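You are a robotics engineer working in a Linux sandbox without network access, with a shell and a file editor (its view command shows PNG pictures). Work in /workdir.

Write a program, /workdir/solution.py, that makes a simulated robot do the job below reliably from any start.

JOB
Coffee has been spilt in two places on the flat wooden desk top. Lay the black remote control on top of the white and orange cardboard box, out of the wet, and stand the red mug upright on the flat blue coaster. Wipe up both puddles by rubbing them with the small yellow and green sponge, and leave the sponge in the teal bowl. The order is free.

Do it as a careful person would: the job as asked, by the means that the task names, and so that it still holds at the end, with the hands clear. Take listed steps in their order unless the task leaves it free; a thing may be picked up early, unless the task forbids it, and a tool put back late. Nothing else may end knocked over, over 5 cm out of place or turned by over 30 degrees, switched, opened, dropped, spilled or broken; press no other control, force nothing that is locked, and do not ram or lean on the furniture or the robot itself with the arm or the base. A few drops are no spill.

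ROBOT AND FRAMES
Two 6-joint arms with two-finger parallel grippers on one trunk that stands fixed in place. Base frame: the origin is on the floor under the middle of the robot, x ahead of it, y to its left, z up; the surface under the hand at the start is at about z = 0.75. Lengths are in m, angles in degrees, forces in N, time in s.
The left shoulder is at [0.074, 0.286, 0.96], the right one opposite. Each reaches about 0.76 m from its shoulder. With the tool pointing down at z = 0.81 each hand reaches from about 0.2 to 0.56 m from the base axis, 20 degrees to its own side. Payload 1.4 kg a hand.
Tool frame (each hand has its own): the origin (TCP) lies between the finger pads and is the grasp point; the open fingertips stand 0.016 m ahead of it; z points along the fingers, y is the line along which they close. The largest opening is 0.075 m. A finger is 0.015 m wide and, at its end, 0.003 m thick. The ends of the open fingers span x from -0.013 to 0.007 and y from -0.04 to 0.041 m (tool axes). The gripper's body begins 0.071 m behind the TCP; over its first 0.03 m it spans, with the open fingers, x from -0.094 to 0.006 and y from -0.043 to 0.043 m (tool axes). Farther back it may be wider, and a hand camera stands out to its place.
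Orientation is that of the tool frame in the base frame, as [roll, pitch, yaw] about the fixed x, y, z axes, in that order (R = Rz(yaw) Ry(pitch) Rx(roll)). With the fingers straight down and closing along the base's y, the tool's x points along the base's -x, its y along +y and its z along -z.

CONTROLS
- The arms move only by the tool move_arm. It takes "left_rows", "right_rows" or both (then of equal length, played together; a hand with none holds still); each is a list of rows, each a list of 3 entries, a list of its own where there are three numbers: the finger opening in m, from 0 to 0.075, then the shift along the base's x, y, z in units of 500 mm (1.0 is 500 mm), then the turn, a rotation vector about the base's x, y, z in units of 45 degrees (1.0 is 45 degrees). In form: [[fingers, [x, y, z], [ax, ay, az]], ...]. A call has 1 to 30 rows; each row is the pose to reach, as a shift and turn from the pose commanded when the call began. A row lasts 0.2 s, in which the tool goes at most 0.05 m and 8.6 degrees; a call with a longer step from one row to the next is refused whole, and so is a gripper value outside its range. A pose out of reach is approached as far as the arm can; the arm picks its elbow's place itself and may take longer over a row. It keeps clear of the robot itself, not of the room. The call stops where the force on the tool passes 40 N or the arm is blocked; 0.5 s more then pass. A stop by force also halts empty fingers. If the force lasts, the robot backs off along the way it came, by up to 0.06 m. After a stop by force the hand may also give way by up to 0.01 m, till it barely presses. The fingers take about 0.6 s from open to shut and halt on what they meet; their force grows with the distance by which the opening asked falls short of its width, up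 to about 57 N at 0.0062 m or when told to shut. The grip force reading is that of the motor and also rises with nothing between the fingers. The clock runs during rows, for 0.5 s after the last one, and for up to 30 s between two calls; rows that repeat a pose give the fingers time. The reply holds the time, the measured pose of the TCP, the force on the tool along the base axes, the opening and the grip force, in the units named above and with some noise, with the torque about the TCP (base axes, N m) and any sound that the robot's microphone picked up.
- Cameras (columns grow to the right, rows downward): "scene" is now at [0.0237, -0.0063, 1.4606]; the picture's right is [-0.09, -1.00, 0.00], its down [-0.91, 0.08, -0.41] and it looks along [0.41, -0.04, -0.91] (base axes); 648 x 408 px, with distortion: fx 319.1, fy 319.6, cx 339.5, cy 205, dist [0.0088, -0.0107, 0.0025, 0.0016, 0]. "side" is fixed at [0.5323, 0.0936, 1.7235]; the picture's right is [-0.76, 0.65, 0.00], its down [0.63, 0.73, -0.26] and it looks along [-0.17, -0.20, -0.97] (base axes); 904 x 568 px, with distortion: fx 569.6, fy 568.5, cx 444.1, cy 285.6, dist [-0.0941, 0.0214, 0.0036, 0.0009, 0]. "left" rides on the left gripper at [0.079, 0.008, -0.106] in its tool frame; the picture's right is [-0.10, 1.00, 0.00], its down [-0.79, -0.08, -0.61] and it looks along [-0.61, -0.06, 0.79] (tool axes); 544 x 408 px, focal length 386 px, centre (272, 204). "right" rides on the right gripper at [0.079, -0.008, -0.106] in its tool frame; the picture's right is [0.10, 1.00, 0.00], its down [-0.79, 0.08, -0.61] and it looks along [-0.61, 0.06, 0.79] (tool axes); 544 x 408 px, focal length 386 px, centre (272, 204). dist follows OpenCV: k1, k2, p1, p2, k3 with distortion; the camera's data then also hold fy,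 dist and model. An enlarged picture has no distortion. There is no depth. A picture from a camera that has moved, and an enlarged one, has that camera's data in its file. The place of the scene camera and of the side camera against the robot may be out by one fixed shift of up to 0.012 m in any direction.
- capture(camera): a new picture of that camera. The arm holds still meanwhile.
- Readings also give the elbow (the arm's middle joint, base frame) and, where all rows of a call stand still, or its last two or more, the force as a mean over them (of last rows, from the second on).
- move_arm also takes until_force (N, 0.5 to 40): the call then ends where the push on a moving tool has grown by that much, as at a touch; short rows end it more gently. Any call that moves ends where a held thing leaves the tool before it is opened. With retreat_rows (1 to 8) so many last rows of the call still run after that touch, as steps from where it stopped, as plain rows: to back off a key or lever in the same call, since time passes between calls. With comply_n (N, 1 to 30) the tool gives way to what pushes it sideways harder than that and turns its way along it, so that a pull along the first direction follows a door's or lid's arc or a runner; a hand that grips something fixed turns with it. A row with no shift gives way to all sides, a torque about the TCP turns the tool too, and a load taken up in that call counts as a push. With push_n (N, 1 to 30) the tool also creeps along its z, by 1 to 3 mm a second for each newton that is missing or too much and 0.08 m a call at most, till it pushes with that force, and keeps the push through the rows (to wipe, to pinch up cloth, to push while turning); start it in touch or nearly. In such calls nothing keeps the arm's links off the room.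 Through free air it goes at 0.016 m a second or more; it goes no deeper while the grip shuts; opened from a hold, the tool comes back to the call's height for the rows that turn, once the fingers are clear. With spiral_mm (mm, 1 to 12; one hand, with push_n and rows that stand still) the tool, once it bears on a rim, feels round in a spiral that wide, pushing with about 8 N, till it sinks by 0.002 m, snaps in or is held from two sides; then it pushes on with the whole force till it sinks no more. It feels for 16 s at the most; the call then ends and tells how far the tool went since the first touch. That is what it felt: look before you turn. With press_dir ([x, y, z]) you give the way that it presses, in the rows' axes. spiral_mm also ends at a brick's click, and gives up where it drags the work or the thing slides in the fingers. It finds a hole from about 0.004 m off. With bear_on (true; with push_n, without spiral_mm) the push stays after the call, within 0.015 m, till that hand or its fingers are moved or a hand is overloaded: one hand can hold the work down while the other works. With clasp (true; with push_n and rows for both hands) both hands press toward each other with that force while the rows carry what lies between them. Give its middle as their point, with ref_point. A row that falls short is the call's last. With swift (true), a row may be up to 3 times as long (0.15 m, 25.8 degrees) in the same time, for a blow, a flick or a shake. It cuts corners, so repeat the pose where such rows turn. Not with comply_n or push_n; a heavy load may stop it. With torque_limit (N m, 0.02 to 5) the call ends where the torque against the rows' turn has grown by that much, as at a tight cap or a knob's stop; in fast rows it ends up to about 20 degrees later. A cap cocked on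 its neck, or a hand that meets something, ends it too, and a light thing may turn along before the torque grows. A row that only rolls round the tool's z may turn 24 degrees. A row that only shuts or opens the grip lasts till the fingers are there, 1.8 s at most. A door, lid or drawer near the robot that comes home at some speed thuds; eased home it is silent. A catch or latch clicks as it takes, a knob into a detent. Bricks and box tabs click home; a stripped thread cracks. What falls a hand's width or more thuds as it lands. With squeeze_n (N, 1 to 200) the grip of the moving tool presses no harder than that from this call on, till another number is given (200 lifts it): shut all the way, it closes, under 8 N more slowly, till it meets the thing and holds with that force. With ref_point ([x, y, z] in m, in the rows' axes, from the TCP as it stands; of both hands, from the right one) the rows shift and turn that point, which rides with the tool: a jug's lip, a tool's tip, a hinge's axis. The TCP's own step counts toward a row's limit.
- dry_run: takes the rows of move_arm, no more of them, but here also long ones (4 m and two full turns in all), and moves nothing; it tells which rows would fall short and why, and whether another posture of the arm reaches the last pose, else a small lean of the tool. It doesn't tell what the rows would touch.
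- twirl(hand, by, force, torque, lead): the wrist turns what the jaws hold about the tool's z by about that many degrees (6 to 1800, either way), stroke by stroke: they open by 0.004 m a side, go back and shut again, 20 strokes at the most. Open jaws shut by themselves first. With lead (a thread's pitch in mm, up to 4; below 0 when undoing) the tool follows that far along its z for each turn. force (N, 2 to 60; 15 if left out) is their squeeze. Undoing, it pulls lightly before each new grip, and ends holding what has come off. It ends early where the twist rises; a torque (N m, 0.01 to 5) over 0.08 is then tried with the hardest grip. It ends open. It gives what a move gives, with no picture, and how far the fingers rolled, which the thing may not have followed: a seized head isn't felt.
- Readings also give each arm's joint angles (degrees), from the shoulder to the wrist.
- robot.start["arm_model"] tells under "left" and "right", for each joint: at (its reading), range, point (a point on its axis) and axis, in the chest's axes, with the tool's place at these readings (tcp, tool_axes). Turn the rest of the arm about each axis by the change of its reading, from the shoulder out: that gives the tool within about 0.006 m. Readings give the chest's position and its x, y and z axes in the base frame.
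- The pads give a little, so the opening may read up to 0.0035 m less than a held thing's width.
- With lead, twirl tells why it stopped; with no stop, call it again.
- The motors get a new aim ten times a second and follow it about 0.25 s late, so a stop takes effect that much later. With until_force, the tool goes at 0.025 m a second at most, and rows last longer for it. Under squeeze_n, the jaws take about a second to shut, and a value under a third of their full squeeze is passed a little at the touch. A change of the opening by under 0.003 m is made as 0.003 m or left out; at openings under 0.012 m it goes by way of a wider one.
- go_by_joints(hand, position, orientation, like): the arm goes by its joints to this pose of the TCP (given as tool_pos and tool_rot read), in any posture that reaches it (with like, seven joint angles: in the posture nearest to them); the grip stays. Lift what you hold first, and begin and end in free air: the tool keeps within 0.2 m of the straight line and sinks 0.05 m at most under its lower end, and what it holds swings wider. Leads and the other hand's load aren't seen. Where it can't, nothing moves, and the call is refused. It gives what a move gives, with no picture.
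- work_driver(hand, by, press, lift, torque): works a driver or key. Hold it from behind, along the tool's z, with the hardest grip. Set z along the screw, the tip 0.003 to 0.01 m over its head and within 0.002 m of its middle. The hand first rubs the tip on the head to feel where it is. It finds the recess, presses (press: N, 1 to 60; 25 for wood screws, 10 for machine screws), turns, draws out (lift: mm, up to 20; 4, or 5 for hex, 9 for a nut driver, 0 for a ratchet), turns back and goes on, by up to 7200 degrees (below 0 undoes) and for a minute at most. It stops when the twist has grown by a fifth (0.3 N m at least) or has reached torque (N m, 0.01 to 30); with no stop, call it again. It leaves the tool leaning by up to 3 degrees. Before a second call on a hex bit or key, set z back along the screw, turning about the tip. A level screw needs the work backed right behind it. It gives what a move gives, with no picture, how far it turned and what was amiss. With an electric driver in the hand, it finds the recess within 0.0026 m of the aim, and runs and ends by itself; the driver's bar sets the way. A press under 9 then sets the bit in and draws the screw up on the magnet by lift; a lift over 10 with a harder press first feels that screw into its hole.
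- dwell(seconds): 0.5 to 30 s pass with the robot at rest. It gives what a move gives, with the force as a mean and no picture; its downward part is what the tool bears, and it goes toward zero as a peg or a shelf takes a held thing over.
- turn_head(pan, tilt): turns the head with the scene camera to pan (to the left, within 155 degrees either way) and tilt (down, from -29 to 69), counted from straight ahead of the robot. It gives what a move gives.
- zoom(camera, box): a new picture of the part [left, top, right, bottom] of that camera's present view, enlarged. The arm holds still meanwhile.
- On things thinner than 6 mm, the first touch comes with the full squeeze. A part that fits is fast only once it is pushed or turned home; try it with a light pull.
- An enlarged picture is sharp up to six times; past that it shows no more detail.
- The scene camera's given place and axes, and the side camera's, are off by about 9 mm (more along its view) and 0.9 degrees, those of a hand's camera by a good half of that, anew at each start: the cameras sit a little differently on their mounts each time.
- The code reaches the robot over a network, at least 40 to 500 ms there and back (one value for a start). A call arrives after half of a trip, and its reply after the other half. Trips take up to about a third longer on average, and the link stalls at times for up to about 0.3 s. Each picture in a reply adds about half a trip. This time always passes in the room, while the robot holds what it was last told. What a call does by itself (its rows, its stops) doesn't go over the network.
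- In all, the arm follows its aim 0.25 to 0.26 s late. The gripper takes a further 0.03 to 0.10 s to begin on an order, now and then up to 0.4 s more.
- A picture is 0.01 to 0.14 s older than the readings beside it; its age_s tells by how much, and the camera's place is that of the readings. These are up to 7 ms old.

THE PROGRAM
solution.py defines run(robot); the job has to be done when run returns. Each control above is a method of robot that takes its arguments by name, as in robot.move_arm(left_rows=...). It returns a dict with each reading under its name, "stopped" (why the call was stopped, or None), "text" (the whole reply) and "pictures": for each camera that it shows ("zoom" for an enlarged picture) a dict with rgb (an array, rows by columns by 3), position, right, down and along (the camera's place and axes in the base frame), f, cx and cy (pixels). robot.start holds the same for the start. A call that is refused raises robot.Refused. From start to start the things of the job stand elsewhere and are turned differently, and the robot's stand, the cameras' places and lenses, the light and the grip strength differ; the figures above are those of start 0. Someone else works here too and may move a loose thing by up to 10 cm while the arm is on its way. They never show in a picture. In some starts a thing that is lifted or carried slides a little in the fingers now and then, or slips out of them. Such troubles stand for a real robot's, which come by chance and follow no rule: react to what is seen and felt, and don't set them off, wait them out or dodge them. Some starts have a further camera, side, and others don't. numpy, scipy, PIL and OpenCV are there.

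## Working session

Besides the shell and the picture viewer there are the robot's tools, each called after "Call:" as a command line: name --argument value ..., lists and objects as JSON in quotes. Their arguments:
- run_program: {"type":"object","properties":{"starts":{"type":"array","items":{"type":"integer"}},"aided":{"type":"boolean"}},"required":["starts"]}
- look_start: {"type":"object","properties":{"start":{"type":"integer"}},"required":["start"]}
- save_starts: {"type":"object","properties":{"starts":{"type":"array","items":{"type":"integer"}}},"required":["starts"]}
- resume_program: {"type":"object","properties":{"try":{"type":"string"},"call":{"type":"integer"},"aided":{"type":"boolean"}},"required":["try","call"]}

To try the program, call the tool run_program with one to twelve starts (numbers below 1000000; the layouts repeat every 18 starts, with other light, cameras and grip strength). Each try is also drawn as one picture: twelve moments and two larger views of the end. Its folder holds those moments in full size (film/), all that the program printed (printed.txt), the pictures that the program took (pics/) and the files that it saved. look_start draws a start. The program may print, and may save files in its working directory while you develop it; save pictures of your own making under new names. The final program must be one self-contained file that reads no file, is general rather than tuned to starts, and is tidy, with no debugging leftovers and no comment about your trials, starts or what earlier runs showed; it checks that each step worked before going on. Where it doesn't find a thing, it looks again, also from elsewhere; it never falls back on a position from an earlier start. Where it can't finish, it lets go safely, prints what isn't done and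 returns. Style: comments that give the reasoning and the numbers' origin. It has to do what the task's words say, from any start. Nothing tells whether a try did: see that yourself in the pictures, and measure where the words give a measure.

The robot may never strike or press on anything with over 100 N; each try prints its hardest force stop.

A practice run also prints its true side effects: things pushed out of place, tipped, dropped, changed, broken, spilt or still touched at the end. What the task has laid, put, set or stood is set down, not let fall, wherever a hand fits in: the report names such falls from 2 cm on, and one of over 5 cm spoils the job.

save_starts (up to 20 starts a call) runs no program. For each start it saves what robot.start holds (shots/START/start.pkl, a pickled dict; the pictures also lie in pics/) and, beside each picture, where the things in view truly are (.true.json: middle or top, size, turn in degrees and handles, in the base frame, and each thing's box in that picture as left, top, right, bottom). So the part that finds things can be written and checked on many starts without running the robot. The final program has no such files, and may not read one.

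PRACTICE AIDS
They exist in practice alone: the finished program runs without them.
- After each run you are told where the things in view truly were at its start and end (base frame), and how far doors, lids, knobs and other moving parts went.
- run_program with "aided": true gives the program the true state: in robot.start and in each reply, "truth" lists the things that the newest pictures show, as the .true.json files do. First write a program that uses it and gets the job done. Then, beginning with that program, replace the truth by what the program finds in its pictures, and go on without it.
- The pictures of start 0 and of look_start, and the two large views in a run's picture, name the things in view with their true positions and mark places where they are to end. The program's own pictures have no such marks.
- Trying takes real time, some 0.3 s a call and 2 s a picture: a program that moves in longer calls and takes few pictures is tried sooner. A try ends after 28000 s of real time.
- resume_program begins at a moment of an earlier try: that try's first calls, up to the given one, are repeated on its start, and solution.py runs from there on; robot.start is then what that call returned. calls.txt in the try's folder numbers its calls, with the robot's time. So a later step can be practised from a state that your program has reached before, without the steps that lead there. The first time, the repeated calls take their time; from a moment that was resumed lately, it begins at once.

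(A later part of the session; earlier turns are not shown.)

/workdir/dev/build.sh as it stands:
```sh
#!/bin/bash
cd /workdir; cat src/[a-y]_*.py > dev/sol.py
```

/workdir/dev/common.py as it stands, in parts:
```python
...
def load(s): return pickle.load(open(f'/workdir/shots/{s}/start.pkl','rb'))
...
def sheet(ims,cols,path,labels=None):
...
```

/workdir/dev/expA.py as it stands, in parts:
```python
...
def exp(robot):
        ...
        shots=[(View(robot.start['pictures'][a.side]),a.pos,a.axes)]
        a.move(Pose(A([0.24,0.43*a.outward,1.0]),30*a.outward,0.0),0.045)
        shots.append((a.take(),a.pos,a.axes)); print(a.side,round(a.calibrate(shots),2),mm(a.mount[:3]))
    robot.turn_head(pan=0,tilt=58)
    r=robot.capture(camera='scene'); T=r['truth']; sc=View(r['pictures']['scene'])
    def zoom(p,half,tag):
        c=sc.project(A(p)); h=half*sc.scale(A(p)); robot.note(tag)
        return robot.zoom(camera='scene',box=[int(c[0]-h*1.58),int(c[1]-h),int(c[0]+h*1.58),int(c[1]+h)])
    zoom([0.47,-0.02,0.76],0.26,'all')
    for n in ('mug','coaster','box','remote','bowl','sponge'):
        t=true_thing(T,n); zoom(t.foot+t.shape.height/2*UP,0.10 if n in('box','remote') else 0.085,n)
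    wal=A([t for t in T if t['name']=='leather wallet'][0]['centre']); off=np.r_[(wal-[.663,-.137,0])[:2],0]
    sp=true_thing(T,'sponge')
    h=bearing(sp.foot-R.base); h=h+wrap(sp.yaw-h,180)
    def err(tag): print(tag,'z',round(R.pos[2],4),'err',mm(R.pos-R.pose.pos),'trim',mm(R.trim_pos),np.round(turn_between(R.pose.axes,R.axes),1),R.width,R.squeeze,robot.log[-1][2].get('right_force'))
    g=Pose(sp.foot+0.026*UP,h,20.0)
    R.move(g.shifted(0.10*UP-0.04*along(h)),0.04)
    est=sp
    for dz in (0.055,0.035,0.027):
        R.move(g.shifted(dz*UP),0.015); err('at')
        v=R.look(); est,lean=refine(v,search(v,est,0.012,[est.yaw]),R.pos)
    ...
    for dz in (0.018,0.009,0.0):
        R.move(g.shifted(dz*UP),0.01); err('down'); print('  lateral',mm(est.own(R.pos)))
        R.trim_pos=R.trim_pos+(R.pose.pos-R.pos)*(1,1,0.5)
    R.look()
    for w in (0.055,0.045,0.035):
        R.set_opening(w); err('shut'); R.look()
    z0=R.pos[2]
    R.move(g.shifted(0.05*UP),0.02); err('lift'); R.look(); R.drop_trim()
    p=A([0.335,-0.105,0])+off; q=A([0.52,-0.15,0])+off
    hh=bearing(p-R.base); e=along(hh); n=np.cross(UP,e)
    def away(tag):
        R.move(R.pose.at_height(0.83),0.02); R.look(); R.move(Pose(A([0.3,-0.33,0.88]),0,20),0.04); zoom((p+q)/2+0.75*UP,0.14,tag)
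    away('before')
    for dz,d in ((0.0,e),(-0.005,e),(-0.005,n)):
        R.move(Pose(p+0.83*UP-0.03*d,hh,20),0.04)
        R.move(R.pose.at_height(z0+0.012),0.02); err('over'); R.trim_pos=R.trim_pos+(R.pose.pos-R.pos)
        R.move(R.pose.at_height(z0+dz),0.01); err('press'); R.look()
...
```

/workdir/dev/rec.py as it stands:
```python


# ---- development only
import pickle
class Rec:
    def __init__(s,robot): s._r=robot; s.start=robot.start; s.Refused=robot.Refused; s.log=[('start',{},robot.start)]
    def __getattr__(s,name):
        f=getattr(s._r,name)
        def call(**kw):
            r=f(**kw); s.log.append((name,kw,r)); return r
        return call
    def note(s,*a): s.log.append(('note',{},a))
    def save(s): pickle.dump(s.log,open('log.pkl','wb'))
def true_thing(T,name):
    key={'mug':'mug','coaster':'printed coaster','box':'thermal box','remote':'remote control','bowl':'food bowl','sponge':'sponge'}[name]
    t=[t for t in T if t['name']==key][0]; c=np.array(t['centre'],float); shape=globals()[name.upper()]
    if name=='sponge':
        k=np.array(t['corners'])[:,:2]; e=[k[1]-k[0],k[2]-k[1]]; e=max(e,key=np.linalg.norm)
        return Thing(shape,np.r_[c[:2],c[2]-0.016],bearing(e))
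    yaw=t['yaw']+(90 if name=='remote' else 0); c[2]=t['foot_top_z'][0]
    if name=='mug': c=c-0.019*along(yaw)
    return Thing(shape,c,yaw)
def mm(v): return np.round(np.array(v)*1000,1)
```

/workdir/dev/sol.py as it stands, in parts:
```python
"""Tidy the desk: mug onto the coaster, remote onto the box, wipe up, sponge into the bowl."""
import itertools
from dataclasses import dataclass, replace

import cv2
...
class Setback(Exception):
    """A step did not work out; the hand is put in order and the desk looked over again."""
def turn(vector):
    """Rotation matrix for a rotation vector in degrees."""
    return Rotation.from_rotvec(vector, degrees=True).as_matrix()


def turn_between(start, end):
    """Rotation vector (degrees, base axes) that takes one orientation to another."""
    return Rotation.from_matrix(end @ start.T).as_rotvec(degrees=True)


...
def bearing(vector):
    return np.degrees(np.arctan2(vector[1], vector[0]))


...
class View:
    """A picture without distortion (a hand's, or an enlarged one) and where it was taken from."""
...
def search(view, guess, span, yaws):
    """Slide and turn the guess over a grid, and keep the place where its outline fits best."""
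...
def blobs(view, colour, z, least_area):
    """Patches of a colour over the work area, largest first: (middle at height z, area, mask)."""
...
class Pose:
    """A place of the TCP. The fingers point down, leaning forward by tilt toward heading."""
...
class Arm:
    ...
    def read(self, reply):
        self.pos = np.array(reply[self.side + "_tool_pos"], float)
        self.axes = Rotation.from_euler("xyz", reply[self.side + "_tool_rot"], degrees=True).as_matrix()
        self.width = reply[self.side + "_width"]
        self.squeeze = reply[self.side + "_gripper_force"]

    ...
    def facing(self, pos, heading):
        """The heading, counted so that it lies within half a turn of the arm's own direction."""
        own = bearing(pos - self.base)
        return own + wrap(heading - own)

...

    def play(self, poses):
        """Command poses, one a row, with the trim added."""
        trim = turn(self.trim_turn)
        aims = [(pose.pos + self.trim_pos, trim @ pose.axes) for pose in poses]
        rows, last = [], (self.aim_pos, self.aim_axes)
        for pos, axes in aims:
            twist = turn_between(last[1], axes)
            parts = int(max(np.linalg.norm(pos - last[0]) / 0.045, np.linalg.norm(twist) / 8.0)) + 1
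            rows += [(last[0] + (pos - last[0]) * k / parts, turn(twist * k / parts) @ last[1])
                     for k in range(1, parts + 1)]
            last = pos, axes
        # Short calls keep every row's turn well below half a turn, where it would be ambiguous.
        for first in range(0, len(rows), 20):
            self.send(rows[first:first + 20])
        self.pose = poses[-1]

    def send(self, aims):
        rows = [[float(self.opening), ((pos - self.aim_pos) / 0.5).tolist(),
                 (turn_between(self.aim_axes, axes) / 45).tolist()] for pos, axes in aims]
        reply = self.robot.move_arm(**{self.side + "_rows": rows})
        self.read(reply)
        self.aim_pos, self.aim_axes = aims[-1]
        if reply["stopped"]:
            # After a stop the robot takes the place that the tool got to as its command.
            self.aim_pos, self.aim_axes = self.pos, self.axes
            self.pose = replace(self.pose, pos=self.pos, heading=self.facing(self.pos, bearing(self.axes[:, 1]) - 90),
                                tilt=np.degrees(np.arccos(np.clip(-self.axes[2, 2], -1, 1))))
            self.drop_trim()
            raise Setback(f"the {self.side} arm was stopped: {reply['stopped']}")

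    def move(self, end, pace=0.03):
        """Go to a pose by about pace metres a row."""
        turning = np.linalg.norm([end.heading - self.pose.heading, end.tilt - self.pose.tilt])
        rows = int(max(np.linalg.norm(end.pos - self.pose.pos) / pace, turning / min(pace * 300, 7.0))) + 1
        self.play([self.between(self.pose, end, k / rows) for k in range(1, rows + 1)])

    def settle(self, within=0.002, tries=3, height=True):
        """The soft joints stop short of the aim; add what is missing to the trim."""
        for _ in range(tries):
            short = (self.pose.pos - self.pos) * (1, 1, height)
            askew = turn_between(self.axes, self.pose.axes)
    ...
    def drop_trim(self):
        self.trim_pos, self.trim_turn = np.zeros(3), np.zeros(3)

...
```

Call:
run_program --starts '[0,9,14]' --aided true

```text
start 0: the program crashed; ended at 10 s after 13 calls; force stops 0; side effects: sponge was laid on the spill, not wiped over it; picture: runs/005_start0/film.png
truly, at the start (base frame, m): remote control middle [0.49, -0.05, 0.76], turned -90.0 degrees; thermal box middle [0.48, 0.12, 0.783], turned -90.0 degrees; mug middle [0.349, 0.097, 0.8], turned -83.0 degrees; printed coaster middle [0.625, 0.105, 0.76], turned 37.0 degrees; sponge middle [0.354, -0.278, 0.766]; food bowl middle [0.508, -0.328, 0.771], turned -167.0 degrees; remote control dimmer key middle [0.485, -0.059, 0.771], slid to -0.0 (shut 0.0, open 0.002); remote control brighter key middle [0.51, -0.041, 0.771], slid to -0.0 (shut 0.0, open 0.002); remote control input key middle [0.535, -0.059, 0.771], slid to -0.0 (shut 0.0, open 0.002); remote control power key middle [0.558, -0.041, 0.771], slid to -0.0 (shut 0.0, open 0.002); lower boom arm middle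 [0.65, -0.456, 1.029], turned to -0.0 degrees (shut -25.0, open 20.0); black keyboard mute key middle [0.45, 0.322, 0.774], slid to -0.0 (shut 0.0, open 0.004); leather wallet middle [0.663, -0.137, 0.757]; black keyboard number pad enter key middle [0.469, 0.322, 0.774], slid to -0.0 (shut 0.0, open 0.004); black keyboard number pad dot key middle [0.45, 0.341, 0.774], slid to -0.0 (shut 0.0, open 0.004); upper boom arm middle [0.648, -0.168, 1.251], turned to -0.0 degrees (shut -20.0, open 45.0)
truly, at the end (base frame, m): remote control middle [0.49, -0.05, 0.76], turned -90.0 degrees; thermal box middle [0.48, 0.12, 0.783], turned -90.0 degrees; mug middle [0.349, 0.097, 0.8], turned -83.0 degrees; printed coaster middle [0.625, 0.105, 0.76], turned 37.0 degrees; sponge middle [0.354, -0.278, 0.766]; food bowl middle [0.508, -0.328, 0.771], turned -167.0 degrees; gamepad right stick middle [0.352, 0.448, 0.799], turned to 0.0 degrees (shut -20.0, open 20.0); gamepad left stick middle [0.343, 0.491, 0.799], turned to 0.0 degrees (shut -20.0, open 20.0); gamepad two key middle [0.375, 0.424, 0.79], slid to -0.0 (shut 0.0, open 0.002); gamepad pause key middle [0.374, 0.475, 0.791], slid to -0.0 (shut 0.0, open 0.002); gamepad one key middle [0.38, 0.439, 0.79], slid to -0.0 (shut 0.0, open 0.002); gamepad middle [0.341, 0.469, 0.773], turned -78.0 degrees; gamepad cross key middle [0.36, 0.518, 0.791], slid to -0.0 (shut 0.0, open 0.002); black keyboard right ctrl key middle [0.447, 0.436, 0.774], slid to -0.0 (shut 0.0, open 0.004); black keyboard fn key middle [0.447, 0.455, 0.774], slid to -0.0 (shut 0.0, open 0.004); black keyboard left key middle [0.448, 0.417, 0.774], slid to -0.0 (shut 0.0, open 0.004)
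truly, parts that move: remote control dimmer key slides from 0 (shut) to 2 (open) mm: -0 at the start, -0 to -0 on the way, -0 at the end; remote control brighter key slides from 0 (shut) to 2 (open) mm: -0 at the start, -0 to -0 on the way, -0 at the end; remote control input key slides from 0 (shut) to 2 (open) mm: -0 at the start, -0 to -0 on the way, -0 at the end; remote control power key slides from 0 (shut) to 2 (open) mm: -0 at the start, -0 to -0 on the way, -0 at the end; lower boom arm turns from -25 (shut) to 20 (open) degrees: -0 at the start, -0 to -0 on the way, -0 at the end; black keyboard mute key slides from 0 (shut) to 4 (open) mm: -0 at the start, -0 to -0 on the way, -0 at the end; black keyboard number pad enter key slides from 0 (shut) to 4 (open) mm: -0 at the start, -0 to -0 on the way, -0 at the end; black keyboard number pad dot key slides from 0 (shut) to 4 (open) mm: -0 at the start, -0 to -0 on the way, -0 at the end
left 0.9 [-2.1 -2.7 -8.2]
right 0.84 [-2.5 -1.9 -2.2]
Traceback (most recent call last):
  File "solution.py", line 634, in run
    try: exp(robot)
         ~~~^^^^^^^
  File "solution.py", line 651, in exp
    wal=A([t for t in T if t['name']=='leather wallet'][0]['centre']); off=np.r_[(wal-[.663,-.137,0])[:2],0]
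          ~~~~~~~~~~~~~~~~~~~~~~~~~~~~~~~~~~~~~~~~~~~~~^^^
IndexError: list index out of range

start 9: the program crashed; ended at 9 s after 13 calls; force stops 0; side effects: sponge was laid on the spill, not wiped over it; picture: runs/005_start9/film.png
truly, at the start (base frame, m): remote control middle [0.54, 0.05, 0.76], turned -90.0 degrees; thermal box middle [0.525, 0.31, 0.783], turned -162.0 degrees; mug middle [0.402, 0.165, 0.8], turned 177.0 degrees; printed coaster middle [0.696, 0.173, 0.76], turned -105.0 degrees; sponge middle [0.406, -0.198, 0.766]; food bowl middle [0.555, -0.214, 0.771], turned -82.0 degrees; remote control dimmer key middle [0.535, 0.041, 0.771], slid to -0.0 (shut 0.0, open 0.002); remote control brighter key middle [0.56, 0.059, 0.771], slid to -0.0 (shut 0.0, open 0.002); remote control input key middle [0.585, 0.041, 0.771], slid to -0.0 (shut 0.0, open 0.002); remote control power key middle [0.608, 0.059, 0.771], slid to -0.0 (shut 0.0, open 0.002); black keyboard mute key middle [0.5, 0.422, 0.774], slid to -0.0 (shut 0.0, open 0.004); black keyboard number pad enter key middle [0.519, 0.422, 0.774], slid to -0.0 (shut 0.0, open 0.004); black keyboard number pad dot key middle [0.5, 0.441, 0.774], slid to -0.0 (shut 0.0, open 0.004); black keyboard calc key middle [0.538, 0.423, 0.774], slid to -0.0 (shut 0.0, open 0.004); black keyboard number pad three key middle [0.519, 0.441, 0.774], slid to -0.0 (shut 0.0, open 0.004); black keyboard number pad zero key middle [0.499, 0.46, 0.774], slid to -0.0 (shut 0.0, open 0.004)
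truly, at the end (base frame, m): remote control middle [0.54, 0.05, 0.76], turned -90.0 degrees; thermal box middle [0.525, 0.31, 0.783], turned -162.0 degrees; mug middle [0.402, 0.165, 0.8], turned 177.0 degrees; printed coaster middle [0.696, 0.173, 0.76], turned -105.0 degrees; sponge middle [0.406, -0.198, 0.766]; food bowl middle [0.555, -0.214, 0.771], turned -82.0 degrees; gamepad right stick middle [0.402, 0.548, 0.799], turned to 0.0 degrees (shut -20.0, open 20.0); gamepad two key middle [0.425, 0.524, 0.79], slid to -0.0 (shut 0.0, open 0.002); gamepad left stick middle [0.393, 0.591, 0.799], turned to 0.0 degrees (shut -20.0, open 20.0); gamepad one key middle [0.43, 0.539, 0.79], slid to -0.0 (shut 0.0, open 0.002); gamepad middle [0.391, 0.569, 0.773], turned -78.0 degrees; gamepad pause key middle [0.424, 0.575, 0.791], slid to -0.0 (shut 0.0, open 0.002); gamepad cross key middle [0.41, 0.618, 0.791], slid to -0.0 (shut 0.0, open 0.002); black keyboard mute key middle [0.5, 0.422, 0.774], slid to -0.0 (shut 0.0, open 0.004); black keyboard number pad dot key middle [0.5, 0.441, 0.774], slid to -0.0 (shut 0.0, open 0.004); black keyboard number pad zero key middle [0.499, 0.46, 0.774], slid to -0.0 (shut 0.0, open 0.004)
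truly, parts that move: remote control dimmer key slides from 0 (shut) to 2 (open) mm: -0 at the start, -0 to -0 on the way, -0 at the end; remote control brighter key slides from 0 (shut) to 2 (open) mm: -0 at the start, -0 to -0 on the way, -0 at the end; remote control input key slides from 0 (shut) to 2 (open) mm: -0 at the start, -0 to -0 on the way, -0 at the end; remote control power key slides from 0 (shut) to 2 (open) mm: -0 at the start, -0 to -0 on the way, -0 at the end; black keyboard mute key slides from 0 (shut) to 4 (open) mm: -0 at the start, -0 to -0 on the way, -0 at the end; black keyboard number pad enter key slides from 0 (shut) to 4 (open) mm: -0 at the start, -0 to -0 on the way, -0 at the end; black keyboard number pad dot key slides from 0 (shut) to 4 (open) mm: -0 at the start, -0 to -0 on the way, -0 at the end; black keyboard calc key slides from 0 (shut) to 4 (open) mm: -0 at the start, -0 to -0 on the way, -0 at the end
left 0.87 [ 7.   1.  -2.4]
right 0.85 [3.1 1.3 5.4]
Traceback (most recent call last):
  File "solution.py", line 634, in run
    try: exp(robot)
         ~~~^^^^^^^
  File "solution.py", line 651, in exp
    wal=A([t for t in T if t['name']=='leather wallet'][0]['centre']); off=np.r_[(wal-[.663,-.137,0])[:2],0]
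          ~~~~~~~~~~~~~~~~~~~~~~~~~~~~~~~~~~~~~~~~~~~~~^^^
IndexError: list index out of range

start 14: the program crashed; ended at 9 s after 13 calls; force stops 0; side effects: sponge was laid on the spill, not wiped over it; picture: runs/005_start14/film.png
truly, at the start (base frame, m): remote control middle [0.444, -0.056, 0.76], turned 91.0 degrees; thermal box middle [0.436, 0.194, 0.783], turned -91.0 degrees; mug middle [0.315, 0.145, 0.8], turned 77.0 degrees; printed coaster middle [0.569, 0.144, 0.76], turned 6.0 degrees; sponge middle [0.308, -0.219, 0.766]; food bowl middle [0.527, -0.308, 0.771], turned 105.0 degrees; remote control power key middle [0.376, -0.066, 0.771], slid to -0.0 (shut 0.0, open 0.002); remote control input key middle [0.399, -0.048, 0.771], slid to -0.0 (shut 0.0, open 0.002); remote control brighter key middle [0.424, -0.065, 0.771], slid to -0.0 (shut 0.0, open 0.002); remote control dimmer key middle [0.449, -0.047, 0.771], slid to -0.0 (shut 0.0, open 0.002); black keyboard mute key middle [0.4, 0.322, 0.774], slid to -0.0 (shut 0.0, open 0.004); black keyboard number pad enter key middle [0.419, 0.322, 0.774], slid to -0.0 (shut 0.0, open 0.004); black keyboard number pad dot key middle [0.4, 0.341, 0.774], slid to -0.0 (shut 0.0, open 0.004); black keyboard calc key middle [0.438, 0.323, 0.774], slid to -0.0 (shut 0.0, open 0.004); black keyboard number pad three key middle [0.419, 0.341, 0.774], slid to -0.0 (shut 0.0, open 0.004); black keyboard plus key middle [0.457, 0.323, 0.774], slid to -0.0 (shut 0.0, open 0.004)
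truly, at the end (base frame, m): remote control middle [0.444, -0.056, 0.76], turned 91.0 degrees; thermal box middle [0.436, 0.194, 0.783], turned -91.0 degrees; mug middle [0.315, 0.145, 0.8], turned 77.0 degrees; printed coaster middle [0.569, 0.144, 0.76], turned 6.0 degrees; sponge middle [0.308, -0.219, 0.766]; food bowl middle [0.527, -0.308, 0.771], turned 105.0 degrees; gamepad right stick middle [0.302, 0.448, 0.799], turned to 0.0 degrees (shut -20.0, open 20.0); gamepad left stick middle [0.293, 0.491, 0.799], turned to 0.0 degrees (shut -20.0, open 20.0); gamepad two key middle [0.325, 0.424, 0.79], slid to -0.0 (shut 0.0, open 0.002); gamepad one key middle [0.33, 0.44, 0.79], slid to -0.0 (shut 0.0, open 0.002); gamepad pause key middle [0.324, 0.475, 0.791], slid to -0.0 (shut 0.0, open 0.002); gamepad cross key middle [0.31, 0.518, 0.791], slid to -0.0 (shut 0.0, open 0.002); gamepad middle [0.291, 0.469, 0.773], turned -78.0 degrees; black keyboard right ctrl key middle [0.397, 0.436, 0.774], slid to -0.0 (shut 0.0, open 0.004); black keyboard left key middle [0.398, 0.417, 0.774], slid to -0.0 (shut 0.0, open 0.004); black keyboard fn key middle [0.397, 0.455, 0.774], slid to -0.0 (shut 0.0, open 0.004)
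truly, parts that move: remote control power key slides from 0 (shut) to 2 (open) mm: -0 at the start, -0 to -0 on the way, -0 at the end; remote control input key slides from 0 (shut) to 2 (open) mm: -0 at the start, -0 to -0 on the way, -0 at the end; remote control brighter key slides from 0 (shut) to 2 (open) mm: -0 at the start, -0 to -0 on the way, -0 at the end; remote control dimmer key slides from 0 (shut) to 2 (open) mm: -0 at the start, -0 to -0 on the way, -0 at the end; black keyboard mute key slides from 0 (shut) to 4 (open) mm: -0 at the start, -0 to -0 on the way, -0 at the end; black keyboard number pad enter key slides from 0 (shut) to 4 (open) mm: -0 at the start, -0 to -0 on the way, -0 at the end; black keyboard number pad dot key slides from 0 (shut) to 4 (open) mm: -0 at the start, -0 to -0 on the way, -0 at the end; black keyboard calc key slides from 0 (shut) to 4 (open) mm: -0 at the start, -0 to -0 on the way, -0 at the end
left 0.86 [ 0.1 -1.4 -3.8]
right 0.82 [-3.9 -1.4  4.2]
Traceback (most recent call last):
  File "solution.py", line 634, in run
    try: exp(robot)
         ~~~^^^^^^^
  File "solution.py", line 651, in exp
    wal=A([t for t in T if t['name']=='leather wallet'][0]['centre']); off=np.r_[(wal-[.663,-.137,0])[:2],0]
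          ~~~~~~~~~~~~~~~~~~~~~~~~~~~~~~~~~~~~~~~~~~~~~^^^
IndexError: list index out of range
```

```bash
cd /workdir; python3 - <<'E'
s=open('dev/expA.py').read()
s=s.replace("    zoom([0.47,-0.02,0.76],0.26,'all')\n","    va=View(zoom([0.47,-0.02,0.76],0.26,'all')['pictures']['zoom'])\n")
a=s.index("    for n in ('mug'"); b=s.index("    sp=true_thing")
s=s[:a]+s[b:]
s=s.replace("p=A([0.335,-0.105,0])+off; q=A([0.52,-0.15,0])+off","bl=sorted([b[0]*(1,1,0) for b in blobs(va,'coffee',0.75,8e-4) if b[0][1]<0.03],key=lambda m:m[0]); print(bl); p,q=bl[0],bl[-1]")
open('dev/expA.py','w').write(s)
E
cat dev/sol.py dev/rec.py dev/expA.py > solution.py
```

```text
(no output)
```

Call:
run_program --starts '[0]' --aided true

```text
start 0: the program crashed; ended at 20 s after 19 calls; force stops 0; side effects: sponge is still touched; sponge was laid on the spill, not wiped over it; picture: runs/006_start0/film.png
truly, at the start (base frame, m): remote control middle [0.49, -0.05, 0.76], turned -90.0 degrees; thermal box middle [0.48, 0.12, 0.783], turned -90.0 degrees; mug middle [0.349, 0.097, 0.8], turned -83.0 degrees; printed coaster middle [0.625, 0.105, 0.76], turned 37.0 degrees; sponge middle [0.354, -0.278, 0.766]; food bowl middle [0.508, -0.328, 0.771], turned -167.0 degrees; remote control dimmer key middle [0.485, -0.059, 0.771], slid to -0.0 (shut 0.0, open 0.002); remote control brighter key middle [0.51, -0.041, 0.771], slid to -0.0 (shut 0.0, open 0.002); remote control input key middle [0.535, -0.059, 0.771], slid to -0.0 (shut 0.0, open 0.002); remote control power key middle [0.558, -0.041, 0.771], slid to -0.0 (shut 0.0, open 0.002); lower boom arm middle [0.65, -0.456, 1.029], turned to -0.0 degrees (shut -25.0, open 20.0); black keyboard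 mute key middle [0.45, 0.322, 0.774], slid to -0.0 (shut 0.0, open 0.004); leather wallet middle [0.663, -0.137, 0.757]; black keyboard number pad enter key middle [0.469, 0.322, 0.774], slid to -0.0 (shut 0.0, open 0.004); black keyboard number pad dot key middle [0.45, 0.341, 0.774], slid to -0.0 (shut 0.0, open 0.004); upper boom arm middle [0.648, -0.168, 1.251], turned to -0.0 degrees (shut -20.0, open 45.0)
truly, at the end (base frame, m): remote control middle [0.49, -0.05, 0.76], turned -90.0 degrees; thermal box middle [0.48, 0.12, 0.783], turned -90.0 degrees; mug middle [0.349, 0.097, 0.8], turned -83.0 degrees; printed coaster middle [0.625, 0.105, 0.76], turned 37.0 degrees; sponge middle [0.353, -0.277, 0.766]; food bowl middle [0.508, -0.328, 0.771], turned -167.0 degrees; gamepad right stick middle [0.352, 0.448, 0.799], turned to 0.0 degrees (shut -20.0, open 20.0); gamepad left stick middle [0.343, 0.491, 0.799], turned to 0.0 degrees (shut -20.0, open 20.0); remote control dimmer key middle [0.485, -0.059, 0.771], slid to -0.0 (shut 0.0, open 0.002); gamepad two key middle [0.375, 0.424, 0.79], slid to -0.0 (shut 0.0, open 0.002); gamepad pause key middle [0.374, 0.475, 0.791], slid to -0.0 (shut 0.0, open 0.002); gamepad one key middle [0.38, 0.439, 0.79], slid to -0.0 (shut 0.0, open 0.002); gamepad middle [0.341, 0.469, 0.773], turned -78.0 degrees; gamepad cross key middle [0.36, 0.518, 0.791], slid to -0.0 (shut 0.0, open 0.002); remote control brighter key middle [0.51, -0.041, 0.771], slid to -0.0 (shut 0.0, open 0.002); remote control input key middle [0.535, -0.059, 0.771], slid to -0.0 (shut 0.0, open 0.002)
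truly, parts that move: remote control dimmer key slides from 0 (shut) to 2 (open) mm: -0 at the start, -0 to -0 on the way, -0 at the end; remote control brighter key slides from 0 (shut) to 2 (open) mm: -0 at the start, -0 to -0 on the way, -0 at the end; remote control input key slides from 0 (shut) to 2 (open) mm: -0 at the start, -0 to -0 on the way, -0 at the end; remote control power key slides from 0 (shut) to 2 (open) mm: -0 at the start, -0 to -0 on the way, -0 at the end; lower boom arm turns from -25 (shut) to 20 (open) degrees: -0 at the start, -0 to -0 on the way, -0 at the end; black keyboard mute key slides from 0 (shut) to 4 (open) mm: -0 at the start, -0 to -0 on the way, -0 at the end; black keyboard number pad enter key slides from 0 (shut) to 4 (open) mm: -0 at the start, -0 to -0 on the way, -0 at the end; black keyboard number pad dot key slides from 0 (shut) to 4 (open) mm: -0 at the start, -0 to -0 on the way, -0 at the end
left 0.9 [-2.1 -2.7 -8.2]
right 0.84 [-2.6 -1.9 -2.2]
at z 0.8317 err [-1.8  0.3  0.7] trim [0. 0. 0.] [0.3 0.2 0.1] 0.075 0.0 [-4.7, -0.6, 0.7]
 seen [ 6.3  7.  -5.6] -0.2 [-1.  -0.9  0. ] 0.99 lateral [10.5  0.2 87.3]
at z 0.8093 err [4.7 0.3 3.9] trim [ 1.8 -0.3 -0.7] [ 0.3 -0.5  0.2] 0.075 0.1 [0.2, -1.2, 2.5]
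 seen [ 4.9  6.8 -5.3] -0.3 [-0.8 -0.5  0. ] 1.0 lateral [-5.1  3.4 64.6]
at z 0.7963 err [-0.3 -0.1 -1.4] trim [-2.9 -0.6 -4.6] [ 0.3 -0.3  0.4] 0.075 0.0 [0.8, -0.4, 1.7]
 seen [ 4.6  5.4 -5.2] -0.6 [-1.7 -0.6  0. ] 0.93 lateral [-0.8 -1.  51.5]
down z 0.789 err [-1.  -0.8  0.2] trim [-2.6 -0.6 -3.1] [ 0.1 -0.4  0.2] 0.075 0.1 [-4.4, 0.8, 1.8]
  lateral [ 1.3  0.  39. ]
down z 0.7809 err [ 0.8 -0.1  1.1] trim [-1.6  0.3 -3.2] [ 0.1 -0.4  0.1] 0.075 0.0 [-1.9, -0.3, 1.5]
  lateral [-0.5  0.6 30.9]
down z 0.7709 err [-0.2  0.2  0.1] trim [-2.3  0.4 -3.8] [ 0.1 -0.4  0.1] 0.075 0.0 [-1.5, -0.1, 3.4]
  lateral [ 0.1 -0.3 20.9]
Traceback (most recent call last):
  File "solution.py", line 634, in run
    try: exp(robot)
         ~~~^^^^^^^
  File "solution.py", line 666, in exp
    R.set_opening(w); err('shut'); R.look()
    ~~~~~~~~~~~~~^^^
  File "solution.py", line 550, in set_opening
    self.play([self.pose] * 2)
    ~~~~~~~~~^^^^^^^^^^^^^^^^^
  File "solution.py", line 509, in play
    self.send(rows[first:first + 20])
    ~~~~~~~~~^^^^^^^^^^^^^^^^^^^^^^^^
  File "solution.py", line 524, in send
    raise Setback(f"the {self.side} arm was stopped: {reply['stopped']}")
<run_path>.Setback: the right arm was stopped: stopped in row 2 (right hand): the held thing left the tool; the commanded pose is now the measured one
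```

```bash
cd /workdir; cat > dev/show.py <<'E'
import sys; from common import *
run=sys.argv[1]; L=pickle.load(open(f'/workdir/runs/{run}/log.pkl','rb'))
idx=[i for i,(n,k,r) in enumerate(L) if n in('capture','zoom')]
sel=eval(sys.argv[2]) if len(sys.argv)>2 else idx
cols=int(sys.argv[3]) if len(sys.argv)>3 else 3
sc=float(sys.argv[4]) if len(sys.argv)>4 else 1
print(idx)
ims=[cv2.resize(list(L[i][2]['pictures'].values())[0]['rgb'],None,fx=sc,fy=sc,interpolation=cv2.INTER_AREA) for i in sel]
sheet(ims,cols,'/workdir/dev/a.png',sel)
E
cd dev; python3 show.py 006_start0 "idx[-4:]" 2 0.8; python3 -c "
import pickle
L=pickle.load(open('/workdir/runs/006_start0/log.pkl','rb')); print(L[-1][2]['text'])"; cat ../runs/006_start0/calls.txt | tail -4; ls -la --time-style=full-iso ../runs/006_start0 ../runs/005_start*/film.png
```

```text
[2, 4, 6, 8, 11, 13, 15, 19]
time: 19.7
left_tool_pos: [0.2382, 0.4297, 1.0002]
left_tool_rot: [179.7, -0.2, -149.9]
left_force: [1.7, 0.7, 0.9]
left_moment: [0.07, 0.02, 0.02]
left_width: 0.075
left_gripper_force: 0.1
left_joint angles: [-34.8, -1.5, 0.0, 101.5, 80.2, 90.3, -4.7]
left_elbow: [0.0709, 0.3079, 1.2239]
right_tool_pos: [0.3585, -0.2727, 0.7701]
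right_tool_rot: [-179.9, 20.4, -141.8]
right_force: [-0.7, 0.6, 2.1]
right_moment: [-0.01, 0.04, 0.03]
right_width: 0.0526
right_gripper_force: 5.7
right_joint angles: [3.5, 19.2, 0.0, 136.0, 7.7, 78.7, -33.0]
right_elbow: [0.167, -0.2931, 1.2092]
right joints allow a turn about the tool's z of: [160.0, -80.0]
chest position: [-0.0, 0.0, 0.9602]
chest axes: [[1.0, 0.0, 0.0], [0.0, 1.0, 0.0], [0.0, 0.0, 1.0]]
head pan, tilt: [-0.1, 58.0]
stopped in row 2 (right hand): the held thing left the tool; the commanded pose is now the measured one
16 17.3 s move_arm
17 18.1 s move_arm
18 18.2 s capture
19 19.7 s move_arm
-rw-r--r-- 1 agent agent 1237625 1970-01-01 00:00:00.000000000 +0000 ../runs/005_start0/film.png
-rw-r--r-- 1 agent agent 1288366 1970-01-01 00:00:00.000000000 +0000 ../runs/005_start14/film.png
-rw-r--r-- 1 agent agent 1226477 1970-01-01 00:00:00.000000000 +0000 ../runs/005_start9/film.png

../runs/006_start0:
total 10364
drwxr-xr-x 4 agent agent    4096 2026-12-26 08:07:15.179415287 +0000 .
drwxr-xr-x 9 agent agent    4096 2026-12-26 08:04:23.823408060 +0000 ..
-rw-r--r-- 1 agent agent     335 1970-01-01 00:00:00.000000000 +0000 calls.txt
drwxr-xr-x 2 agent agent    4096 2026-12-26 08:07:15.155415286 +0000 film
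-rw-r--r-- 1 agent agent 1215488 1970-01-01 00:00:00.000000000 +0000 film.png
-rw-r--r-- 1 agent agent 9338645 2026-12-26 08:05:45.527411506 +0000 log.pkl
drwxr-xr-x 2 agent agent    4096 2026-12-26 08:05:36.547386243 +0000 pics
-rw-r--r-- 1 agent agent    1874 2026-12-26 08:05:45.531411506 +0000 printed.txt
-rw-r--r-- 1 agent agent   32150 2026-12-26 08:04:23.837683487 +0000 solution.py
```

View /workdir/dev/a.png

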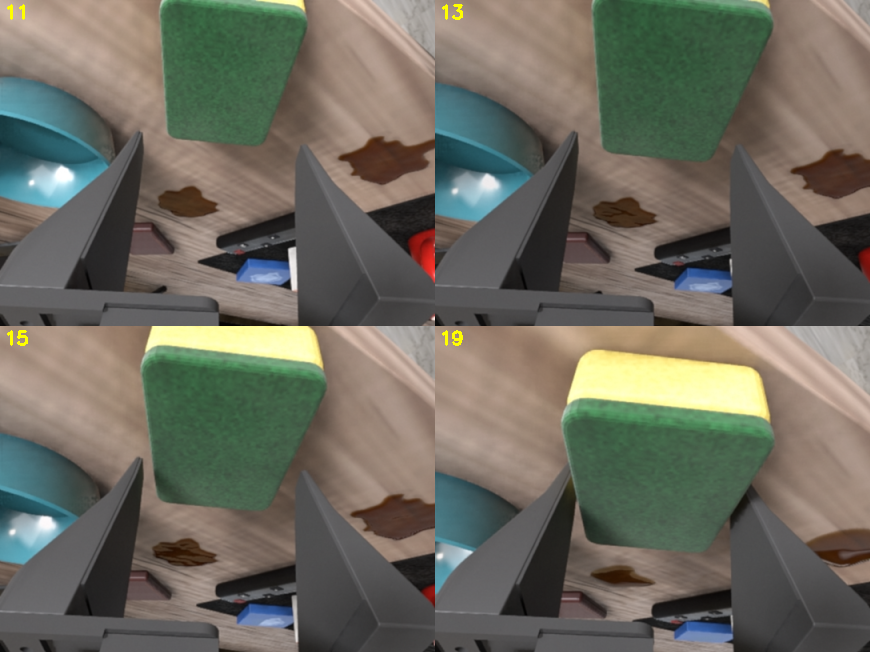

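```bash
cd /workdir; python3 - <<'E'
s=open('src/c_arm.py').read()
a=s.index("    def play(self, poses):"); b=s.index("    def move(self, end")
s=s[:a]+'''    def play(self, poses):
        """Command poses, one a row, with the trim added."""
        trim = turn(self.trim_turn)
        aims = [(pose.pos + self.trim_pos, trim @ pose.axes) for pose in poses]
        for _ in range(60):
            # Short calls keep every row's turn well below half a turn, where it would be ambiguous.
            aims = self.within_limits(aims)
            aims = aims[self.send(aims[:20]):]
            if not aims:
                self.pose = poses[-1]
                return
        self.halt("it is stopped again and again")

    def within_limits(self, aims):
        """The same way, with rows put in where a step is over the robot's 0.05 m or 8.6 degrees."""
        rows, last = [], (self.aim_pos, self.aim_axes)
        for pos, axes in aims:
            twist = turn_between(last[1], axes)
            parts = int(max(np.linalg.norm(pos - last[0]) / 0.048, np.linalg.norm(twist) / 8.2)) + 1
            rows += [(last[0] + (pos - last[0]) * k / parts, turn(twist * k / parts) @ last[1])
                     for k in range(1, parts + 1)]
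            last = pos, axes
        return rows

    def send(self, aims):
        """One call of the robot. Returns how many of the rows are done."""
        rows = [[float(self.opening), ((pos - self.aim_pos) / 0.5).tolist(),
                 (turn_between(self.aim_axes, axes) / 45).tolist()] for pos, axes in aims]
        reply = self.robot.move_arm(**{self.side + "_rows": rows})
        self.read(reply)
        if not reply["stopped"]:
            self.aim_pos, self.aim_axes = aims[-1]
            return len(aims)
        # After a stop the robot takes the place that the tool got to as its command.
        self.aim_pos, self.aim_axes = self.pos, self.axes
        row = re.search(r"row (\\d+)", reply["stopped"])
        # A soft thing that gives in the grip can pass for lost; the grip itself knows better.
        if row and "left the tool" in reply["stopped"] and (self.holds() or self.opening > self.width + 0.003):
            return int(row.group(1)) - 1
        self.halt(reply["stopped"])

    def halt(self, reason):
        self.pose = Pose(self.pos, self.facing(self.pos, bearing(self.axes[:, 1]) - 90),
                         np.degrees(np.arccos(np.clip(-self.axes[2, 2], -1, 1))))
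        self.drop_trim()
        raise Setback(f"the {self.side} arm was stopped: {reason}")

    def holds(self):
        """Whether the fingers press on something: empty, they shut fully or read next to no force."""
        return self.width > 0.003 and self.squeeze > 2.0

'''+s[b:]
open('src/c_arm.py','w').write(s)
s=open('src/a_head.py').read()
s=s.replace("import itertools\n","import itertools\nimport re\n")
open('src/a_head.py','w').write(s)
s=open('dev/rec.py').read()
s=s.replace("            r=f(**kw); s.log.append((name,kw,r)); return r","            r=f(**kw); s.log.append((name,kw,r))\n            if r.get('stopped'): print('  STOP',r['time'],r['stopped'][:70])\n            return r")
open('dev/rec.py','w').write(s)
E
bash dev/build.sh; cat dev/sol.py dev/rec.py dev/expA.py > solution.py
```

```text
(no output)
```

Call:
run_program --starts '[0]' --aided true

```text
start 0: the program ran to its end; ended at 62 s after 67 calls; force stops 0; side effects: sponge is still touched; picture: runs/007_start0/film.png
truly, at the start (base frame, m): remote control middle [0.49, -0.05, 0.76], turned -90.0 degrees; thermal box middle [0.48, 0.12, 0.783], turned -90.0 degrees; mug middle [0.349, 0.097, 0.8], turned -83.0 degrees; printed coaster middle [0.625, 0.105, 0.76], turned 37.0 degrees; sponge middle [0.354, -0.278, 0.766]; food bowl middle [0.508, -0.328, 0.771], turned -167.0 degrees; remote control dimmer key middle [0.485, -0.059, 0.771], slid to -0.0 (shut 0.0, open 0.002); remote control brighter key middle [0.51, -0.041, 0.771], slid to -0.0 (shut 0.0, open 0.002); remote control input key middle [0.535, -0.059, 0.771], slid to -0.0 (shut 0.0, open 0.002); remote control power key middle [0.558, -0.041, 0.771], slid to -0.0 (shut 0.0, open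 0.002); lower boom arm middle [0.65, -0.456, 1.029], turned to -0.0 degrees (shut -25.0, open 20.0); black keyboard mute key middle [0.45, 0.322, 0.774], slid to -0.0 (shut 0.0, open 0.004); leather wallet middle [0.663, -0.137, 0.757]; black keyboard number pad enter key middle [0.469, 0.322, 0.774], slid to -0.0 (shut 0.0, open 0.004); black keyboard number pad dot key middle [0.45, 0.341, 0.774], slid to -0.0 (shut 0.0, open 0.004); upper boom arm middle [0.648, -0.168, 1.251], turned to -0.0 degrees (shut -20.0, open 45.0)
truly, at the end (base frame, m): remote control middle [0.49, -0.05, 0.76], turned -90.0 degrees; thermal box middle [0.48, 0.12, 0.783], turned -90.0 degrees; mug middle [0.349, 0.097, 0.8], turned -83.0 degrees; printed coaster middle [0.625, 0.105, 0.76], turned 37.0 degrees; sponge middle [0.296, -0.33, 0.871]; food bowl middle [0.508, -0.328, 0.771], turned -167.0 degrees; gamepad right stick middle [0.352, 0.448, 0.799], turned to 0.0 degrees (shut -20.0, open 20.0); gamepad left stick middle [0.343, 0.491, 0.799], turned to 0.0 degrees (shut -20.0, open 20.0); gamepad two key middle [0.375, 0.424, 0.79], slid to -0.0 (shut 0.0, open 0.002); gamepad pause key middle [0.374, 0.475, 0.791], slid to -0.0 (shut 0.0, open 0.002); gamepad one key middle [0.38, 0.439, 0.79], slid to -0.0 (shut 0.0, open 0.002); gamepad middle [0.341, 0.469, 0.773], turned -78.0 degrees; gamepad cross key middle [0.36, 0.518, 0.791], slid to -0.0 (shut 0.0, open 0.002); black keyboard right ctrl key middle [0.447, 0.436, 0.774], slid to -0.0 (shut 0.0, open 0.004); black keyboard fn key middle [0.447, 0.455, 0.774], slid to -0.0 (shut 0.0, open 0.004); black keyboard left key middle [0.448, 0.417, 0.774], slid to -0.0 (shut 0.0, open 0.004)
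truly, parts that move: remote control dimmer key slides from 0 (shut) to 2 (open) mm: -0 at the start, -0 to -0 on the way, -0 at the end; remote control brighter key slides from 0 (shut) to 2 (open) mm: -0 at the start, -0 to -0 on the way, -0 at the end; remote control input key slides from 0 (shut) to 2 (open) mm: -0 at the start, -0 to -0 on the way, -0 at the end; remote control power key slides from 0 (shut) to 2 (open) mm: -0 at the start, -0 to -0 on the way, -0 at the end; lower boom arm turns from -25 (shut) to 20 (open) degrees: -0 at the start, -0 to -0 on the way, -0 at the end; black keyboard mute key slides from 0 (shut) to 4 (open) mm: -0 at the start, -0 to -0 on the way, -0 at the end; black keyboard number pad enter key slides from 0 (shut) to 4 (open) mm: -0 at the start, -0 to -0 on the way, -0 at the end; black keyboard number pad dot key slides from 0 (shut) to 4 (open) mm: -0 at the start, -0 to -0 on the way, -0 at the end
, -0.6, 2.3]
 seen [ 5.3  6.2 -4.9] -0.5 [-0.9 -0.6  0. ] 0.95 lateral [-0.6 -0.6 52.7]
down z 0.7886 err [-0.7  0.2 -0.5] trim [-2.1 -0.9 -4.2] [ 0.3 -0.3  0.2] 0.075 0.0 [0.1, 0.5, 2.8]
  lateral [ 0.4 -0.6 38.6]
down z 0.7805 err [ 0.9 -0.1  0.4] trim [-1.4 -1.1 -4. ] [ 0.3 -0.3  0.1] 0.075 0.0 [0.0, 1.1, 2.2]
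  lateral [-0.7  0.6 30.5]
down z 0.771 err [-0.2  0.  -0.1] trim [-2.3 -1.  -4.2] [ 0.3 -0.3  0.2] 0.075 0.1 [-0.1, -0.2, 2.0]
  lateral [ 0.1 -0.1 21. ]
  STOP 19.5 stopped in row 2 (right hand): the held thing left the tool; the comma
  STOP 20.2 stopped in row 1 (right hand): the held thing left the tool; the comma
shut z 0.7701 err [ 0.2 -0.6 -1. ] trim [-2.2 -1.1 -4.2] [ 0.2 -0.4  0.2] 0.0553 4.7 [-1.2, 1.3, 2.4]
  STOP 22.0 stopped in row 2 (right hand): the held thing left the tool; the comma
shut z 0.77 err [ 0.4 -0.4 -1.1] trim [-2.2 -1.1 -4.2] [ 0.2 -0.5  0.1] 0.045 6.8 [-0.5, -0.2, 1.4]
shut z 0.7701 err [ 0.6 -0.7 -1. ] trim [-2.2 -1.1 -4.2] [ 0.2 -0.5  0.1] 0.0367 9.9 [-0.1, 0.2, 1.9]
lift z 0.8124 err [-6.3 -0.9 -8.7] trim [-2.2 -1.1 -4.2] [0.1 0.7 0.2] 0.0365 8.7 [-0.1, -0.1, -2.2]
[array([ 0.32041919, -0.08398053,  0.        ]), array([ 0.51684183, -0.14344221,  0.        ])]
over z 0.7856 err [2.  3.2 3.5] trim [0. 0. 0.] [ 0.7 -0.1  0.1] 0.0365 8.8 [0.8, 0.4, 2.0]
press z 0.7726 err [-0.3  1.5  2.5] trim [-2.  -3.2 -3.5] [ 0.8 -0.2  0.1] 0.0367 9.5 [0.1, -0.1, 6.6]
fwd z 0.7691 err [-29.9 -24.4  -1. ] trim [-2.  -3.2 -3.5] [-4.2  5.9 -0. ] 0.0367 10.5 [-9.9, -7.1, 11.9]
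back z 0.7719 err [8.5 8.6 1.8] trim [-2.  -3.2 -3.5] [ 2.1 -1.8  0. ] 0.0367 9.1 [3.7, 3.8, 1.1]
over z 0.7855 err [1.6 2.6 3.4] trim [0. 0. 0.] [0.7 0.1 0.1] 0.0365 8.6 [0.0, -0.1, 2.8]
press z 0.7702 err [1.3 2.2 5.1] trim [-1.6 -2.6 -3.4] [ 0.9 -0.4  0.1] 0.0367 10.5 [-1.2, -0.4, 5.8]
fwd z 0.7679 err [-38.8 -31.    2.8] trim [-1.6 -2.6 -3.4] [-5.9  7.9  0.2] 0.0359 11.7 [-9.0, -6.7, 16.0]
back z 0.7683 err [3.6 4.1 3.2] trim [-1.6 -2.6 -3.4] [ 1.  -0.5  0.2] 0.0357 10.4 [1.1, 1.5, 6.5]
  STOP 48.4 stopped in row 4 (right hand): the held thing left the tool; the comma
over z 0.7854 err [1.7 0.2 3.3] trim [0. 0. 0.] [ 0.4 -0.2  0.2] 0.0367 9.3 [-2.5, -3.1, 1.7]
press z 0.7705 err [2.6 2.1 5.4] trim [-1.7 -0.2 -3.3] [ 0.7 -0.5  0.2] 0.0367 9.3 [-1.9, -2.6, 6.8]
fwd z 0.7703 err [13.6 -2.9  5.2] trim [-1.7 -0.2 -3.3] [-0.3 -3.1 -0.6] 0.0367 9.7 [1.1, -1.9, 4.8]
back z 0.7694 err [-2.2 15.9  4.3] trim [-1.7 -0.2 -3.3] [ 3.2 -0.1  1. ] 0.0367 9.4 [-3.7, 2.4, 4.0]
```

```bash
cd /workdir/dev; python3 show.py 007_start0 "idx[8:]" 5 0.6
```

```text
[2, 4, 6, 8, 11, 13, 15, 19, 23, 26, 28, 30, 32, 35, 39, 41, 44, 47, 51, 53, 57, 60, 64, 66, 69, 72]
```

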